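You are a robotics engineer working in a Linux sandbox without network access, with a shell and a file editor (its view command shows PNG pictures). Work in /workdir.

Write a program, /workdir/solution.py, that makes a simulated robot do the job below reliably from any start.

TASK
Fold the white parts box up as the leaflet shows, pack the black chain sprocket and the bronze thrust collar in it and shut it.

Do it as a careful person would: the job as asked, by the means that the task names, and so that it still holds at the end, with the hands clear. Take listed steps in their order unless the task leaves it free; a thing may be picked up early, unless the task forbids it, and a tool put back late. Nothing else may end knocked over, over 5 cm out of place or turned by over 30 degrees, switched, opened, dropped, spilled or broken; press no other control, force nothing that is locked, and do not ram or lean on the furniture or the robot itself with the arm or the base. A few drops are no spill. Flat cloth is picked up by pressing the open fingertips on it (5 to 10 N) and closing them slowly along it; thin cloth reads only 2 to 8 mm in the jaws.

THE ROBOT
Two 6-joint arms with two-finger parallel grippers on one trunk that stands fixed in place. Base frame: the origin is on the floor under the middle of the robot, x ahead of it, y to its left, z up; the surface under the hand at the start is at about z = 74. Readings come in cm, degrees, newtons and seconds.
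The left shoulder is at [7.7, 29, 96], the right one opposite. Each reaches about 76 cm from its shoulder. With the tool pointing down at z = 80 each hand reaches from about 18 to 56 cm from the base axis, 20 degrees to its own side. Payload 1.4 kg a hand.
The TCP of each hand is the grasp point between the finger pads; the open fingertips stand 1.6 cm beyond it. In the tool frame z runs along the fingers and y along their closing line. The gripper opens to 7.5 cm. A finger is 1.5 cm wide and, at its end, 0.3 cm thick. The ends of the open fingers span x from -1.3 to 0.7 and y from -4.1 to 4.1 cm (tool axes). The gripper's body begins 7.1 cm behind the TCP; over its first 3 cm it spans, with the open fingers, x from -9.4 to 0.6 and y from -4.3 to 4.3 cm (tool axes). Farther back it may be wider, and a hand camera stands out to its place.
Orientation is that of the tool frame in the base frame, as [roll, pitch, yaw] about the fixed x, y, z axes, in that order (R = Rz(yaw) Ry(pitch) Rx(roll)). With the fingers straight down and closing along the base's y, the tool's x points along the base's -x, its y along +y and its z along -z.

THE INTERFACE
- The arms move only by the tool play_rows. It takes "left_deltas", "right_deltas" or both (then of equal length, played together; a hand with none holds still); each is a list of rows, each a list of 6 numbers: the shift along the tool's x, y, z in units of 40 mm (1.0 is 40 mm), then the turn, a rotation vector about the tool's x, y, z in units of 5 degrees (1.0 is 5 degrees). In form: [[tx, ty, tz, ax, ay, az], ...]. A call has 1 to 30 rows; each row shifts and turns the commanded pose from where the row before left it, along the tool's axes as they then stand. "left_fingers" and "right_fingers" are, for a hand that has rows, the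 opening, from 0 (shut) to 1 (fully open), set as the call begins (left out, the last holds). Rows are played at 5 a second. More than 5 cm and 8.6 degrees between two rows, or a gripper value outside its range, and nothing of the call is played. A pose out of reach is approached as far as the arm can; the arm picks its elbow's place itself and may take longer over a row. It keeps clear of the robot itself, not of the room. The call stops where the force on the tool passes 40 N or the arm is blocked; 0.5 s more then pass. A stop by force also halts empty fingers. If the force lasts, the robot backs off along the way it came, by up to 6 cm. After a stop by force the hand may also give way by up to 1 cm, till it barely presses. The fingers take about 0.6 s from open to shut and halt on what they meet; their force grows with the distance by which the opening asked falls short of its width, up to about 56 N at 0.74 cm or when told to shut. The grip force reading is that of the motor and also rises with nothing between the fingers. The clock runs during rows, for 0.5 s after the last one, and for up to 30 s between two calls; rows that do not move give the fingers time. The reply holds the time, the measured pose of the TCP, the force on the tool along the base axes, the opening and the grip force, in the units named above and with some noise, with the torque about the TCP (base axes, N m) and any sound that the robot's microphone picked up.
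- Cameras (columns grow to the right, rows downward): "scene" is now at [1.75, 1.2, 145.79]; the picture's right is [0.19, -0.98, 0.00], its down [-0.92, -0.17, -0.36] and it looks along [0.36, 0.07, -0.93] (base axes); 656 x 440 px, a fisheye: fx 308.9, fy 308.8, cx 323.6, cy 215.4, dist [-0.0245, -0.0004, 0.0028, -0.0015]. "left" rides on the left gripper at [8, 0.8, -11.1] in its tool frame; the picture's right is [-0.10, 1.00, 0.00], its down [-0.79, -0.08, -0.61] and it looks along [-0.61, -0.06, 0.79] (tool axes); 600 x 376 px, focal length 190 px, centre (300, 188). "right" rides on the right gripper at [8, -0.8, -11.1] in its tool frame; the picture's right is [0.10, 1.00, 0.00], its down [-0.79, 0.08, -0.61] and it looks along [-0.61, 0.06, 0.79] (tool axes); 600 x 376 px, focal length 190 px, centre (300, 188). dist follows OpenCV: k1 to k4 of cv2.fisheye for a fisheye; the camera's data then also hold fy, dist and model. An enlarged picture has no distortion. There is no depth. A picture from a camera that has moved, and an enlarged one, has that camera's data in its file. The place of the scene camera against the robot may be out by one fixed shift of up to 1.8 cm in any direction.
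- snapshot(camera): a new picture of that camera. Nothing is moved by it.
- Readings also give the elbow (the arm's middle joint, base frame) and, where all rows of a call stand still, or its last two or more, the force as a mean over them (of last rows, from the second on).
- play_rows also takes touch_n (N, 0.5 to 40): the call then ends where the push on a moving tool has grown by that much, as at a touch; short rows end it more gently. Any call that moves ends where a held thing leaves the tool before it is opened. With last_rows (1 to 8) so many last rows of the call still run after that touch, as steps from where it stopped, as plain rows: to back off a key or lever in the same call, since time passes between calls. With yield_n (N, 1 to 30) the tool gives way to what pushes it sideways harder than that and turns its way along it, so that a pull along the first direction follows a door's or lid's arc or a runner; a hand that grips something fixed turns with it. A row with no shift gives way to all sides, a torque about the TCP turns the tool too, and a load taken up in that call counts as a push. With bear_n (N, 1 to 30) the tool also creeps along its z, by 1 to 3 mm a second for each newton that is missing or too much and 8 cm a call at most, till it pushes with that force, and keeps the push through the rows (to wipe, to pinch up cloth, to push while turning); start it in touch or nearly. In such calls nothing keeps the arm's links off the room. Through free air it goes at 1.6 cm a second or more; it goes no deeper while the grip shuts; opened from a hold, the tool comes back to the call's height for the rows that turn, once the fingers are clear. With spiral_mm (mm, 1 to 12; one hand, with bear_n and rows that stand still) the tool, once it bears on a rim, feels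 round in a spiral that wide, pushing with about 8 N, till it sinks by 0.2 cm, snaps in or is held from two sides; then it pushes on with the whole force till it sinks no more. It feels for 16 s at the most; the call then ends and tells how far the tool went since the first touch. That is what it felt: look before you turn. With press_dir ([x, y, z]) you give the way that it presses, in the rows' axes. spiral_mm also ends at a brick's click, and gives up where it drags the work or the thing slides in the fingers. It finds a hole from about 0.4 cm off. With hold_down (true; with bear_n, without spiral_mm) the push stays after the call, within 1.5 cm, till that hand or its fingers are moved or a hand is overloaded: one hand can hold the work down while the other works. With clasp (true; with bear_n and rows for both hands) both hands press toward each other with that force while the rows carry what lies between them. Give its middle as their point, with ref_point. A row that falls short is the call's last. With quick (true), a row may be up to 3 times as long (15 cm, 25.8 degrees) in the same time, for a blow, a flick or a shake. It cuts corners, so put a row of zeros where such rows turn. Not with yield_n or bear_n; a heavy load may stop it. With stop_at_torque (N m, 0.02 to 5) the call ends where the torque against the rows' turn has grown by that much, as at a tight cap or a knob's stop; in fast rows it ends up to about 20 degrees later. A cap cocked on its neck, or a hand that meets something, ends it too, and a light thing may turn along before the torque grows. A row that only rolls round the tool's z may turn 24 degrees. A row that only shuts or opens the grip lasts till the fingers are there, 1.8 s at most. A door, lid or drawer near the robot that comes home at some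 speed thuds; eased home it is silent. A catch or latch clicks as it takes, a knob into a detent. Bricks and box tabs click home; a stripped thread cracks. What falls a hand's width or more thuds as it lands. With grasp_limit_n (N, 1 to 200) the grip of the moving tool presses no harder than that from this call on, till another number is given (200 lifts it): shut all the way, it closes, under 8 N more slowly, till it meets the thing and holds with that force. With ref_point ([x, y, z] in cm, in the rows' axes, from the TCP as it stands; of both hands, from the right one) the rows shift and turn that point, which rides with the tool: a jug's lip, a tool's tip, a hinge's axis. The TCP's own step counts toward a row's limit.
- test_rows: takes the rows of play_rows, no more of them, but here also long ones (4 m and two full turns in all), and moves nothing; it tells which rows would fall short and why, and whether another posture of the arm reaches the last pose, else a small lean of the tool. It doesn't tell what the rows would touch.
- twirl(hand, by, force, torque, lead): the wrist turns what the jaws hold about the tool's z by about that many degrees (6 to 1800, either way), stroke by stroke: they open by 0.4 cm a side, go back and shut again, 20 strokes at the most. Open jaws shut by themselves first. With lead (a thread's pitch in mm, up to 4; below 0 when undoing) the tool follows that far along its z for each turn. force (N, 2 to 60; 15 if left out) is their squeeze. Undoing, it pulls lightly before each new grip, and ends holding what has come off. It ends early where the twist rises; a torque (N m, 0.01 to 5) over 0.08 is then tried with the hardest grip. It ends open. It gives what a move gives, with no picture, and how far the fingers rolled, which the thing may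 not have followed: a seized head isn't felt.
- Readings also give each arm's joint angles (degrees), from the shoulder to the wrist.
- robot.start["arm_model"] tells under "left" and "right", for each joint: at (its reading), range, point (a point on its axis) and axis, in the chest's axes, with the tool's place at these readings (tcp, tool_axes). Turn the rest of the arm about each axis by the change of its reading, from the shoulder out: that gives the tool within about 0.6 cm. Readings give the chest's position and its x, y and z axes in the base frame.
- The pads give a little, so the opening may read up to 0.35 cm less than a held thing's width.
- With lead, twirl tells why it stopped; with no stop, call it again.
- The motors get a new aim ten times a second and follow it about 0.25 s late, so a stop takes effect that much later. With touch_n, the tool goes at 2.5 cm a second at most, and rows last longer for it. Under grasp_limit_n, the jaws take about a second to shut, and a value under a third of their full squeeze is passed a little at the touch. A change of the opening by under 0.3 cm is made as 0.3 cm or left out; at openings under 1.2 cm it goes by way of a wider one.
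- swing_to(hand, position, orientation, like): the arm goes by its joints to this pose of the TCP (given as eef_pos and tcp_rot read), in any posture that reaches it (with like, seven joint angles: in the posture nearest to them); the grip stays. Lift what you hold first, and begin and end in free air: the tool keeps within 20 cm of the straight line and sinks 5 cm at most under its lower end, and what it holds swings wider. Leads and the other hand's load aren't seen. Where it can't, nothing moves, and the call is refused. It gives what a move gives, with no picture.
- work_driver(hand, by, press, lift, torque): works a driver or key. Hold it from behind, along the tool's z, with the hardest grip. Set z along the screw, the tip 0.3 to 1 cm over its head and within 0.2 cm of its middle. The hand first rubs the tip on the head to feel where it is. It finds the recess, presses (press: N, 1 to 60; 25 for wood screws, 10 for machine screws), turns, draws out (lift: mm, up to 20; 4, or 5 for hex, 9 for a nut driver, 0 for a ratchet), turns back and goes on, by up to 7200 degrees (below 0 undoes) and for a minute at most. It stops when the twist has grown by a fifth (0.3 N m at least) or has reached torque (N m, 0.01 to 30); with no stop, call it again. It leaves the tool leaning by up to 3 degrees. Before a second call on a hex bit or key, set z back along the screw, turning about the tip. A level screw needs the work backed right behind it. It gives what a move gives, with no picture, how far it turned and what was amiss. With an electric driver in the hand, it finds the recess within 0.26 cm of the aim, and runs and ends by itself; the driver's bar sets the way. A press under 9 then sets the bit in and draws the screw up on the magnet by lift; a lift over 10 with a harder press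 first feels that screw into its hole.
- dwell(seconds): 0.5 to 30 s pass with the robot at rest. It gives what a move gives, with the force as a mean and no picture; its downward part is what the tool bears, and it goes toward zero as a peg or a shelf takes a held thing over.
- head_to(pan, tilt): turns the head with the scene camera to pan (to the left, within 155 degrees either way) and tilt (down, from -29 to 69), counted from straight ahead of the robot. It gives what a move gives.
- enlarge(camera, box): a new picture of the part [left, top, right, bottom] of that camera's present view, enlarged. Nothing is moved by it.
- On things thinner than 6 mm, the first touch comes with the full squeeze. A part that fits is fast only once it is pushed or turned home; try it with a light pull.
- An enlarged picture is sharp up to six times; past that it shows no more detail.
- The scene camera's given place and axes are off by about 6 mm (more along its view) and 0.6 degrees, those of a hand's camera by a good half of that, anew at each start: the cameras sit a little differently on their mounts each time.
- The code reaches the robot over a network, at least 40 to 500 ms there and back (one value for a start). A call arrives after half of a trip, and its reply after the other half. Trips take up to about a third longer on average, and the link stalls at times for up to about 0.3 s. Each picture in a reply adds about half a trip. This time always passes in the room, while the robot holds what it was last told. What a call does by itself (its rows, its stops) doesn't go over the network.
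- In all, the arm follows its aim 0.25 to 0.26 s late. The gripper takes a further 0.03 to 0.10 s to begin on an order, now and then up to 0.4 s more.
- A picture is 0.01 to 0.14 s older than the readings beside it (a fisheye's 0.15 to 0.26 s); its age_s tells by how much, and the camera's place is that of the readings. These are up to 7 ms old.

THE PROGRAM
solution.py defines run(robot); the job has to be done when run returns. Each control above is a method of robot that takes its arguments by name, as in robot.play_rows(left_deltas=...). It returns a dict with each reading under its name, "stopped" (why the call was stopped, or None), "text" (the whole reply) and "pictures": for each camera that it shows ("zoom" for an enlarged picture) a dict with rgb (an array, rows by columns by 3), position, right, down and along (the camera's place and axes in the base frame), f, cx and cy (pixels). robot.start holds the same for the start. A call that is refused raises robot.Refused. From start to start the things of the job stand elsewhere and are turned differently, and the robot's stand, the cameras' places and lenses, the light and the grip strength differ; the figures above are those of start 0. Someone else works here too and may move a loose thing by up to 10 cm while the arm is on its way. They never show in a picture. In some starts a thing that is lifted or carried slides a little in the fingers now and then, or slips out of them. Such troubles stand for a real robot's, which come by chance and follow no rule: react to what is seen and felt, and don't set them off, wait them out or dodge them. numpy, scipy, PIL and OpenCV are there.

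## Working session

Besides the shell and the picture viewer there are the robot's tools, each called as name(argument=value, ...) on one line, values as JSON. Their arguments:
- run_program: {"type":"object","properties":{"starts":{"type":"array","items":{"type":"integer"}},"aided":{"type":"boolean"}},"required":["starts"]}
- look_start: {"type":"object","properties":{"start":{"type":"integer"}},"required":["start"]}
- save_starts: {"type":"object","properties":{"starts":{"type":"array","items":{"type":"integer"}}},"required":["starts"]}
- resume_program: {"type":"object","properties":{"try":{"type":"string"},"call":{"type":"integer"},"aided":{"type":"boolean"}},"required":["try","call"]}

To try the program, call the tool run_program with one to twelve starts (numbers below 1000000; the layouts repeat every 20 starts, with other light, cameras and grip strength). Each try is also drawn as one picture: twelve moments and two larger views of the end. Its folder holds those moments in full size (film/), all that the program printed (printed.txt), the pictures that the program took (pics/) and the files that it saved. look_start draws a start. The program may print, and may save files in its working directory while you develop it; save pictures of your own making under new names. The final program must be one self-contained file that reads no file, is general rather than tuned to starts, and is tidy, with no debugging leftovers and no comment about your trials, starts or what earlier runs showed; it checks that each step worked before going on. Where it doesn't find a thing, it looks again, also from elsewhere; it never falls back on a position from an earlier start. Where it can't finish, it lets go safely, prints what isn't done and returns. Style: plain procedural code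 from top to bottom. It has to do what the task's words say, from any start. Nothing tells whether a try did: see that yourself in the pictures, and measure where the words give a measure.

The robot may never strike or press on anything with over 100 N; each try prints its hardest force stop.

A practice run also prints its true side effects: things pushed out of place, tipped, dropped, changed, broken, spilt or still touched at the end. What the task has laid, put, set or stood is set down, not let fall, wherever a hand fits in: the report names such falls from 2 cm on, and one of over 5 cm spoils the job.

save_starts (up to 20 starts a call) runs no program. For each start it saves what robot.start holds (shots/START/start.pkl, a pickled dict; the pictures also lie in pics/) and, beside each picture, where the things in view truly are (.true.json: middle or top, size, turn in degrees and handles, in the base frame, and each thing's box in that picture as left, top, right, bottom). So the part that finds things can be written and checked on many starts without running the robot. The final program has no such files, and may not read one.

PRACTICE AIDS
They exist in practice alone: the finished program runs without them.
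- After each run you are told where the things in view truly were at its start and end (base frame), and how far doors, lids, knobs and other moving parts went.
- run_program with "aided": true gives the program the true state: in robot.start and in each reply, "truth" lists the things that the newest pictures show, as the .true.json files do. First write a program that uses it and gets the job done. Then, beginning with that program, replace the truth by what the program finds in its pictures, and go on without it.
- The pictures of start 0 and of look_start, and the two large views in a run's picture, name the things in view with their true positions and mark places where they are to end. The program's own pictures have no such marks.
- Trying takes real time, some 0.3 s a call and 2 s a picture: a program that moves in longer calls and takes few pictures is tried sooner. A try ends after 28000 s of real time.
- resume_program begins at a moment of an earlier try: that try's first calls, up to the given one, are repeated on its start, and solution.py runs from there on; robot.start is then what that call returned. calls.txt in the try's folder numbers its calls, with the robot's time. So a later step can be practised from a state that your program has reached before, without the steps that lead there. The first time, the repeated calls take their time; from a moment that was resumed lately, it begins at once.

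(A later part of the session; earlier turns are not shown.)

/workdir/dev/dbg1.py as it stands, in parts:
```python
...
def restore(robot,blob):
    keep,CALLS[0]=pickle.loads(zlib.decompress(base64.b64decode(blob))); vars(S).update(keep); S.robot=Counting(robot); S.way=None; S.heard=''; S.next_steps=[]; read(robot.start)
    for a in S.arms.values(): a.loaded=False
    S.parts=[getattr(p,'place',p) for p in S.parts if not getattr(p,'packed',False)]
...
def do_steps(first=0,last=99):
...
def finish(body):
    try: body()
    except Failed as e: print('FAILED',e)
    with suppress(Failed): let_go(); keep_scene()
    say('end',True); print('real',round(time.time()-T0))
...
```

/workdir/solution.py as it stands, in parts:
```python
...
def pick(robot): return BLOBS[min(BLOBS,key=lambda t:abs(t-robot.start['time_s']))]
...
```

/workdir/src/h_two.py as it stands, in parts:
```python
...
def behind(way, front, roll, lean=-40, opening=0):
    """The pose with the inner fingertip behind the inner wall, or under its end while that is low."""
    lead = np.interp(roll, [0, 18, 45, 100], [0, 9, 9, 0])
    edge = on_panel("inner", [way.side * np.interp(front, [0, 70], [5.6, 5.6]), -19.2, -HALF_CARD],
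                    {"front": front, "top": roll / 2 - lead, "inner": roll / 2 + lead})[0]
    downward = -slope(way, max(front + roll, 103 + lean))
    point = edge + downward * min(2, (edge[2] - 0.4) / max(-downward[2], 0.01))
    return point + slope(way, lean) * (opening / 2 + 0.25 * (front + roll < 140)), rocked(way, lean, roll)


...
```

```bash
cd /workdir && sed -i 's/np.interp(front, \[0, 70\], \[5.6, 5.6\])/np.interp(front, [0, 70], [0, 5.6])/' src/h_two.py && cat > tmp/run_from.py <<'E'
def run(robot):
    def body():
        restore(robot,pick(robot)); do_steps(FIRST)
    finish(body)
E
(python3 ck.py 49:14:7; echo "FIRST=7; RETRY=True"; cat tmp/run_from.py) | ./b.sh; cat src/k_pack.py src/l_lid.py
```

```text
# ---------------------------------------------------------------- handling the parts

HUB_GRIP = 0.5  # the fingertips' height for taking a part by its hub, just over its flange


def grips(arm, places):
    """The least leaning way to hold a part that suits all these places: a tool orientation for each."""
    points = np.array([[[*place, TABLE + height] for place in places] for height in (HUB_GRIP, 9)])
    back = [np.degrees(np.arctan2(*(arm.base[:2] - place)[::-1])) for place in places]
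    for lean in sorted(range(-15, 46, 5), key=abs):
        for turn in (0, 20, -20, 45, -45, 70, -70):
            R = np.array([pointing(x + turn, lean, x + turn) for x in back])
            q = aims_for(arm, points, np.stack([R, R]))
            centres, radii = balls(arm, q, OPEN)
            if slack(arm, q).min() > 5 and (room_gap(centres) - radii).min() > 1.2:
                return R
    raise Failed("a part is out of reach")


def steer(arm, point, R, **options):
    """Goes to a pose and makes up for most of what the arm misses it by. Gives the point aimed at."""
    move(arm, [(point, R)], **options)
    miss = where(arm) - point
    if norm(miss) > 0.3:
        point = point - 0.6 * miss
        move(arm, [(point, R)])
    return point


def take(arm, k, R):
    """Looks at a part from near by, takes it by its hub and lifts it a little."""
    travel(arm, *to_box(np.r_[S.parts[k], TABLE + 9], R), OPEN)
    for height in (6, 2.5):
        places = find_discs(picture(arm.hand), *(S.parts[k][:, None] + np.arange(-9, 9, 0.2)))
        places = [place for place in places if norm(place - S.parts[k]) < 4]
        if not places:
            raise Failed("a part isn't where it was")
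        S.parts[k] = places[0]
        point, turn = to_box(np.r_[places[0], TABLE + height], R)
        move(arm, [(point, turn)], speed=6)
    point = steer(arm, point - [0, 0, 1.55], turn, speed=4)
    move(arm, [(point, turn)], opening=0, rows=4, grasp_limit_n=15)
    if arm.opening > 3.5:  # a fingertip has met the flange
        move(arm, [(point + [0, 0, 0.5], turn)], opening=arm.opening + 0.8, rows=3)
        move(arm, [(point + [0, 0, 0.5], turn)], opening=0, rows=4, grasp_limit_n=15)
    move(arm, [(point, turn)], opening=max(arm.opening + 0.7, 3.6), rows=2)
    move(arm, [(point - [0, 0, 0.5], turn)], speed=2, force=[0, 0, -3], rows=3)
    move(arm, [(point - [0, 0, 0.5], turn)], opening=0, rows=4, grasp_limit_n=50)
    arm.loaded = True
    convey(arm, [(point + [0, 0, 1], turn)], speed=4, force=[0, 0, 0])


def convey(arm, poses, **options):
    """Moves the part in the fingers. It may shift in them, but not leave them."""
    for pose in poses:
        try:
            move(arm, [pose], **options)
        except Failed as trouble:
            if "left the tool" not in str(trouble) or arm.opening < 2:
                raise
            move(arm, [pose], **options)
        if arm.opening < 2:
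            raise Failed("the part isn't in the fingers")


def set_down(arm, point, R):
    """Lowers the part in the fingers until it bears on what lies at this point, and lets go."""
    convey(arm, [(point + [0, 0, 2], R)], speed=6)
    point = steer(arm, point + [0, 0, 1.6], R) - [0, 0, 1.6 - HUB_GRIP]
    convey(arm, [(point, R)], speed=1.5, force=[0, 0, -4], rows=6)
    move(arm, [(point, R)], force=[0, 0, 0], opening=arm.opening + 1.2, rows=3)
    arm.loaded = False
    move(arm, [(point + [0, 0, 8.5], R)])


def put_aside():
    """Moves the parts to the right, off the blank's way and within easy reach."""
    arm, rim = S.arms["right"], blank_rims(S.x[None, POSE])[0, :, :2]
    xs, ys = np.arange(S.table_edge + 6, 52), np.arange(max(S.table_end + 6, -33), -10)
    spots = np.stack(np.meshgrid(xs, ys), -1).reshape(-1, 2)
    spots = spots[(abs(norm(spots - arm.base[:2]) - 34) < 11) & (room_gap(np.insert(spots, 2, TABLE, 1)) > 9)
                  & (norm(spots[:, None] - rim).min(1) > 6)]
    for k in np.argsort([place[1] for place in S.parts]):
        place, free = S.parts[k], spots[norm(spots - S.parts[k - 1]) > 9]
        worth = norm(free - [33, 10]) - 0.15 * norm(free - place)
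        upright = grips(arm, [place])[0, 2, 2] < -0.999
        if len(free) and not (upright and norm(place - [33, 10]) > worth.max() - 3):
            spot = free[worth.argmax()]
            start, end = grips(arm, [place, spot])
            take(arm, k, start)
            convey(arm, [to_box(np.r_[S.parts[k], TABLE + 2.7], start), to_box(np.r_[spot, TABLE + 2.7], end)], speed=12)
            set_down(arm, *to_box(np.r_[spot, TABLE], end))
            S.parts[k] = spot


def ways_to_pack():
    """The two parts side by side on the floor, set in with the fingers closing across the box."""
    ways = []
    for R in map(pointing, (90, 270)):
        spots = [np.array([u, 0, 2 * HALF_CARD]) + ahead * R[:, 0] for u, ahead in ((-2.9, 0.3), (2.9, 2.4))]
        poses = [(spot + [0, 0, up], R) for spot in spots for up in (HUB_GRIP, 9)]
        ways.append(SimpleNamespace(arm=S.arms["right"], spots=spots, R=R, ready=(np.array([0, 0, 10]), R),
                                    poses=[(S.arms["right"], poses, 4.5)]))
    return ways


def parts_inside(arm):
    """Where, in the box frame, this hand's camera sees parts on the box's floor."""
    places = find_discs(picture(arm.hand), *(S.x[:2, None] + np.arange(-10, 10, 0.2)), 0.45)
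    places = [to_box(np.r_[place, TABLE], DOWN)[0] for place in places]
    return [place for place in places if abs(place).max() < 6]


def pack(ways):
    """Sets the parts into the box, one by one, until both are seen in it."""
    for _ in range(4):
        way = arrive(ways)
        arm, inside = way.arm, parts_inside(way.arm)
        if len(inside) >= 2:
            S.parts = []
            return
        if len(S.parts) != 2 - len(inside):
            find_parts(2 - len(inside))
        if not S.parts:
            raise Failed("a part isn't found")
        spot = max(way.spots, key=lambda spot: sum(norm(spot - place) for place in inside))
        R = grips(arm, S.parts[:1])[0]
        take(arm, 0, R)
        convey(arm, [to_box(np.r_[S.parts[0], TABLE + 7.8], R), (spot + [0, 0, 7.5], way.R)], speed=14, turn_speed=40)
        set_down(arm, spot, way.R)
        del S.parts[0]
    raise Failed("the parts aren't seen in the box")


# ---------------------------------------------------------------- shutting the lid

LIFTED = (54, 2, 70)  # the angles of the back wall, the lid and its flap as the lid is held up
PUSH_AT = 7.6  # how far from its hinge the lid is pushed
LID_PATH = ((40, 10, -55), (60, 26, -52), (75, 37, -46), (92, 47, -40), (92, 53, -38))  # back, lid, tool's lean


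def lid_slope():
    """The lid's angle to the table: 0 where it lies open, 180 where it is shut."""
    return angle("back") + angle("lid")


def lid_end():
    return on_panel("lid", [0, 27.49, 0], {})[0]


def tilted(way, point, lean):
    """A pose of the hand at the lid, which also leans towards the robot to spare its wrist."""
    return point + 1.2 * pointing(way.heading)[:, 0], leaning(way, lean) @ spin(1, -0.2 - 0.007 * abs(lean))


def by_flap(way, back, lid, flap, radius=2.6):
    """The pose with the fingers along the lid's flap."""
    point = on_panel("flap", [0, 27.49 + radius, 0], {"back": back, "lid": lid, "flap": flap})[0]
    return tilted(way, point, back + lid + flap - 90)


def under_lid(way, end, depth):
    """The pose with the shut fingers that far in under the lid's end."""
    lean = LID_PATH[0][2]
    point, inward = end + 1.8 * slope(way, lean), slope(way, lean - 90)
    return tilted(way, point + inward * min(depth, (point[2] - 1.1) / -inward[2]), lean)


def on_lid(way, back, lid, lean):
    """The pose with the shut fingertips on the lid's outer face."""
    point = on_panel("lid", [0, 13.14 + PUSH_AT, -HALF_CARD - 0.15], {"back": back, "lid": lid})[0]
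    return tilted(way, point, lean)


def ways_to_shut():
    ways = []
    for arm, heading, turn in product(S.arms.values(), (0, 180), (0, 20)):
        way = SimpleNamespace(arm=arm, name="lid", heading=heading, out=np.array([0, 1.0, 0]))
        way.front = partial(at_front, 90 - turn * np.cos(np.radians(heading)), u=1.2 * np.cos(np.radians(heading)))
        way.ready = tilted(way, [0, 20, 16], 0)
        poses = [way.ready, by_flap(way, 0, 0, 56), by_flap(way, *LIFTED)]
        poses += [under_lid(way, np.array([0, 26, height]), depth) for height, depth in ((14, -2), (7, -2), (7, 6))]
        poses += [on_lid(way, *state) for state in LID_PATH[::2]] + [on_lid(way, 90, 76, -38), on_lid(way, 90, 90, -25)]
        holder = [way.front(-8, 9)] + [way.front()] * 8 + [way.front(-6.5, 7), way.front(-12, 9)]
        way.poses = [(arm, poses, 2), (other(arm), holder, 0)]
        ways.append(way)
    return ways


def lift_lid(way):
    """Lifts the lid by its flap until it stays well clear of the table."""
    arm = way.arm
    for _ in range(3):
        if lid_end()[2] > 4.2 or lid_slope() > 30:
            return
        start = np.array([angle(name) for name in ("back", "lid", "flap")])
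        rest = np.array([24, 0, start[2]])
        S.doubt, S.safe_height = {"back": (0, 39), "lid": (0, 15)}, 16
        move(arm, [by_flap(way, *start, radius) for radius in (7, 2.6)], opening=4)
        move(arm, [by_flap(way, *start)], opening=0, rows=4, grasp_limit_n=30)
        move(arm, [by_flap(way, *x) for x in np.linspace(start, LIFTED, 8)], speed=10)
        move(arm, [by_flap(way, *LIFTED)], rows=HOLD_ROWS)
        move(arm, [by_flap(way, *x) for x in np.linspace(LIFTED, rest, 4)], speed=10)
        move(arm, [by_flap(way, *rest)], opening=4, rows=2)
        move(arm, [by_flap(way, *rest, 7), way.ready])
        expect("back", rest[0])
        look(arm)
    raise Failed("the lid won't stay up")


def lower_lid(way, degrees, **options):
    """Turns the lid on to this angle by the spot that the fingertips are on."""
    hinge = on_panel("lid", [0, 13.14, 0], {})[0]
    spoke, (point, R) = where(way.arm) - hinge, to_box(*pose_at(way.arm, way.arm.aim))
    move(way.arm, [(point + spin(0, np.radians(degrees - angle("lid"))) @ spoke - spoke, R)], speed=2, **options)
    S.x[SLOT["lid"]] = np.radians(degrees)


def watch_lid(way, low, high):
    """Looks at the lid, at an angle in this range, with the other hand's camera. Gives its slope."""
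    loosen(POSE, [0.6, 0.6, 0.02])
    if not see(picture(other(way.arm).hand), {"lid": (low, high)}):
        raise Failed("the lid isn't seen")
    return lid_slope()


def at_flap(way, degrees):
    """The pose with the other hand's fingertips on the outer face of the flap at this angle."""
    point = on_panel("flap", [0, 27.49 + 3.5, -HALF_CARD], {"flap": degrees})[0]
    return way.front(point[1] - 0.6, point[2] + np.interp(degrees, [60, 100], [0.5, -0.3]))


def swing_lid(way):
    """Pushes the back wall up and the lid over, until its flap hangs over the front wall."""
    arm, holder = way.arm, other(way.arm)
    if lid_slope() < 60:
        point, R = under_lid(way, lid_end(), -2)
        move(arm, [(np.r_[point[:2], 16], R), (point, R), under_lid(way, lid_end(), 6)], opening=0)
    S.doubt, S.safe_height = {"back": (18, 90), "lid": (0, 96)}, 20
    for state in LID_PATH:
        move(arm, [on_lid(way, *state)], speed=6, opening=0)
    S.x[[SLOT["back"], SLOT["lid"], SLOT["ear", -1, 1], SLOT["ear", 1, 1]]] = np.radians([90, state[1], 90, 90])
    move(holder, [way.front(-7.1, 6.9)], force=[0, 0, 0], rows=2)
    move(holder, [way.front(-12, 8), way.front(-12.5, 10.5)])
    for _ in range(4):
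        if watch_lid(way, 36, 81) > 153:
            return
        lower_lid(way, 68, rows=4)
    raise Failed("the lid doesn't come down")


def tuck_flap(way):
    """Pushes the flap in past the front wall, and the lid down until the flap is behind that."""
    holder = other(way.arm)
    move(holder, [at_flap(way, x) for x in arc(angle("flap") - 25, 88, 10)], speed=3)
    point, R = at_flap(way, 107)
    move(holder, [(point + at_flap(way, 88)[0] - where(holder), R)], speed=2)
    lower_lid(way, 76, force=[0, 0, -2])
    move(holder, [way.front(-10, 8)], speed=6)
    S.x[SLOT["flap"]] = np.pi / 2
    if watch_lid(way, 57, 96) < 163:
        raise Failed("the flap hasn't gone in")


def press_home(way):
    """Presses the lid down flush with the walls or, if it won't stay so, as far as it goes."""
    lower_lid(way, 90)
    point, R = to_box(*pose_at(way.arm, way.arm.aim))
    for press in (2, 10):
        move(way.arm, [(point, R)], speed=2, force=[0, 0, -press], rows=HOLD_ROWS + 6)
        move(way.arm, [(point + [0, 0, 2.4], R)], speed=2, force=[0, 0, 0], rows=10)
        if watch_lid(way, 69, 96) > 176.5:
            break
    move(way.arm, [(point + [0, 2, 8], R)], rows=12)
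    if watch_lid(way, 39, 96) < 174:
        raise Failed("the lid doesn't stay shut")
    S.doubt, S.safe_height = {}, 11


def shut_lid(ways):
    """Shuts the box; the other hand holds it down at first and then tucks the flap in."""
    way = arrive(ways)
    if lid_slope() > 174:
        return
    holder = other(way.arm)
    travel(holder, *way.front(-8, 9), 0, alone=False)
    touch_down(holder, way.front(), 12)
    loosen(POSE, [0.3, 0.3, 0.02])
    look(way.arm)
    lift_lid(way)
    swing_lid(way)
    flap = S.x[SLOT["flap"]]
    try:
        tuck_flap(way)
        press_home(way)
    except Failed:
        S.x[SLOT["flap"]] = flap
        raisecall 236 runs/049_start14/ck_7.pkl
```

resume_program(try="049_start14", call=236, aided=true)

```text
start 14: the program ran to its end; ended at 1298 s after 382 calls; force stops 0; side effects: none; picture: runs/058_start14/film.png
truly, at the start (base frame, cm): white parts box middle [32.9, 12.2, 74.1], turned -37.0 degrees; black chain sprocket middle [24.3, -14.6, 74.8], turned -173.0 degrees; white parts box inside top [33.0, 12.3, 74.3], turned -37.0 degrees; bronze thrust collar middle [48.2, -5.2, 74.8], turned 149.0 degrees; white parts box back wall middle [39.1, 20.5, 74.1], turned to -0.0 degrees (shut 90.0, open 0.0); white parts box left back ear middle [30.8, 26.7, 74.1], turned to 0.0 degrees (shut 90.0, open 0.0); white parts box lid middle [45.1, 28.4, 74.1], turned to 0.0 degrees (shut 90.0, open 0.0); white parts box right back ear middle [47.3, 14.1, 74.1], turned to 0.0 degrees (shut 90.0, open 0.0); white parts box left side middle [24.5, 18.5, 74.1], turned to -0.0 degrees (shut 90.0, open 0.0); white parts box left lid wing middle [37.9, 34.3, 74.1], turned to 0.0 degrees (shut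 90.0, open 0.0); white parts box right front ear middle [34.9, -2.3, 74.1], turned to -0.0 degrees (shut 90.0, open 0.0); white parts box right side middle [41.2, 5.9, 74.1], turned to -0.0 degrees (shut 90.0, open 0.0); white parts box right lid wing middle [52.7, 23.0, 74.1], turned to 0.0 degrees (shut 90.0, open 0.0); white parts box inner wall middle [22.8, -1.0, 74.1], turned to -0.0 degrees (shut 90.0, open 0.0); white parts box wall top middle [24.7, 1.4, 74.1], turned to -0.0 degrees (shut 90.0, open 0.0); white parts box front wall middle [26.6, 3.9, 74.1], turned to -0.0 degrees (shut 90.0, open 0.0)
truly, at the end (base frame, cm): white parts box middle [35.3, -19.3, 74.1], turned -20.0 degrees; black chain sprocket middle [32.3, -19.2, 75.1], turned -144.0 degrees; white parts box inside top [35.4, -19.1, 74.3], turned -20.0 degrees; bronze thrust collar middle [37.5, -22.8, 75.1], turned -166.0 degrees; white parts box wall top middle [32.8, -26.2, 79.7], turned to 79.5 degrees (shut 90.0, open 0.0); white parts box lid flap middle [36.9, -14.9, 93.3], turned to 40.8 degrees (shut 90.0, open 0.0); white parts box front wall middle [32.7, -26.5, 76.9], turned to 89.6 degrees (shut 90.0, open 0.0); white parts box inner wall middle [32.9, -25.8, 77.1], turned to 99.7 degrees (shut 90.0, open 0.0); white parts box left side middle [28.1, -16.6, 76.9], turned to 90.5 degrees (shut 90.0, open 0.0); white parts box left lid wing middle [30.8, -10.5, 85.0], turned to 87.9 degrees (shut 90.0, open 0.0); white parts box right lid wing middle [44.4, -15.5, 85.0], turned to 90.0 degrees (shut 90.0, open 0.0); white parts box right side middle [42.5, -21.9, 76.9], turned to 89.8 degrees (shut 90.0, open 0.0); white parts box lid middle [38.3, -11.0, 85.3], turned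 to 55.2 degrees (shut 90.0, open 0.0); white parts box left back ear middle [33.4, -10.7, 76.9], turned to 87.8 degrees (shut 90.0, open 0.0); white parts box right back ear middle [42.3, -13.9, 76.9], turned to 87.2 degrees (shut 90.0, open 0.0); white parts box back wall middle [38.5, -10.5, 76.4], turned to 52.7 degrees (shut 90.0, open 0.0)
truly, parts that move: white parts box back wall turns from 90 (shut) to 0 (open) degrees: -0 at the start, -0.1 to 90.5 on the way, 52.7 at the end; white parts box left back ear turns from 90 (shut) to 0 (open) degrees: 0 at the start, 0 to 93.9 on the way, 87.8 at the end; white parts box lid turns from 90 (shut) to 0 (open) degrees: 0 at the start, -0.3 to 90.2 on the way, 55.2 at the end; white parts box right back ear turns from 90 (shut) to 0 (open) degrees: 0 at the start, 0 to 96.1 on the way, 87.2 at the end; white parts box left side turns from 90 (shut) to 0 (open) degrees: -0 at the start, -0 to 91.1 on the way, 90.5 at the end; white parts box left lid wing turns from 90 (shut) to 0 (open) degrees: 0 at the start, 0 to 152.5 on the way, 87.9 at the end; white parts box right front ear turns from 90 (shut) to 0 (open) degrees: -0 at the start, -0 to 95.4 on the way, 89.6 at the end; white parts box right side turns from 90 (shut) to 0 (open) degrees: -0 at the start, -0 to 90.6 on the way, 89.8 at the end
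the flap hasn't gone in; trying again
the flap hasn't gone in; trying again
the lid doesn't stay shut; trying again
FAILED the lid doesn't come down
1298 #618 end front=90 top=80 inner=100 back=53 lid=55 flap=41 s-=90 w-=88 e-+=88 s+=90 B[35.3, -19.3, 74.1],-20,0
real 2924
```

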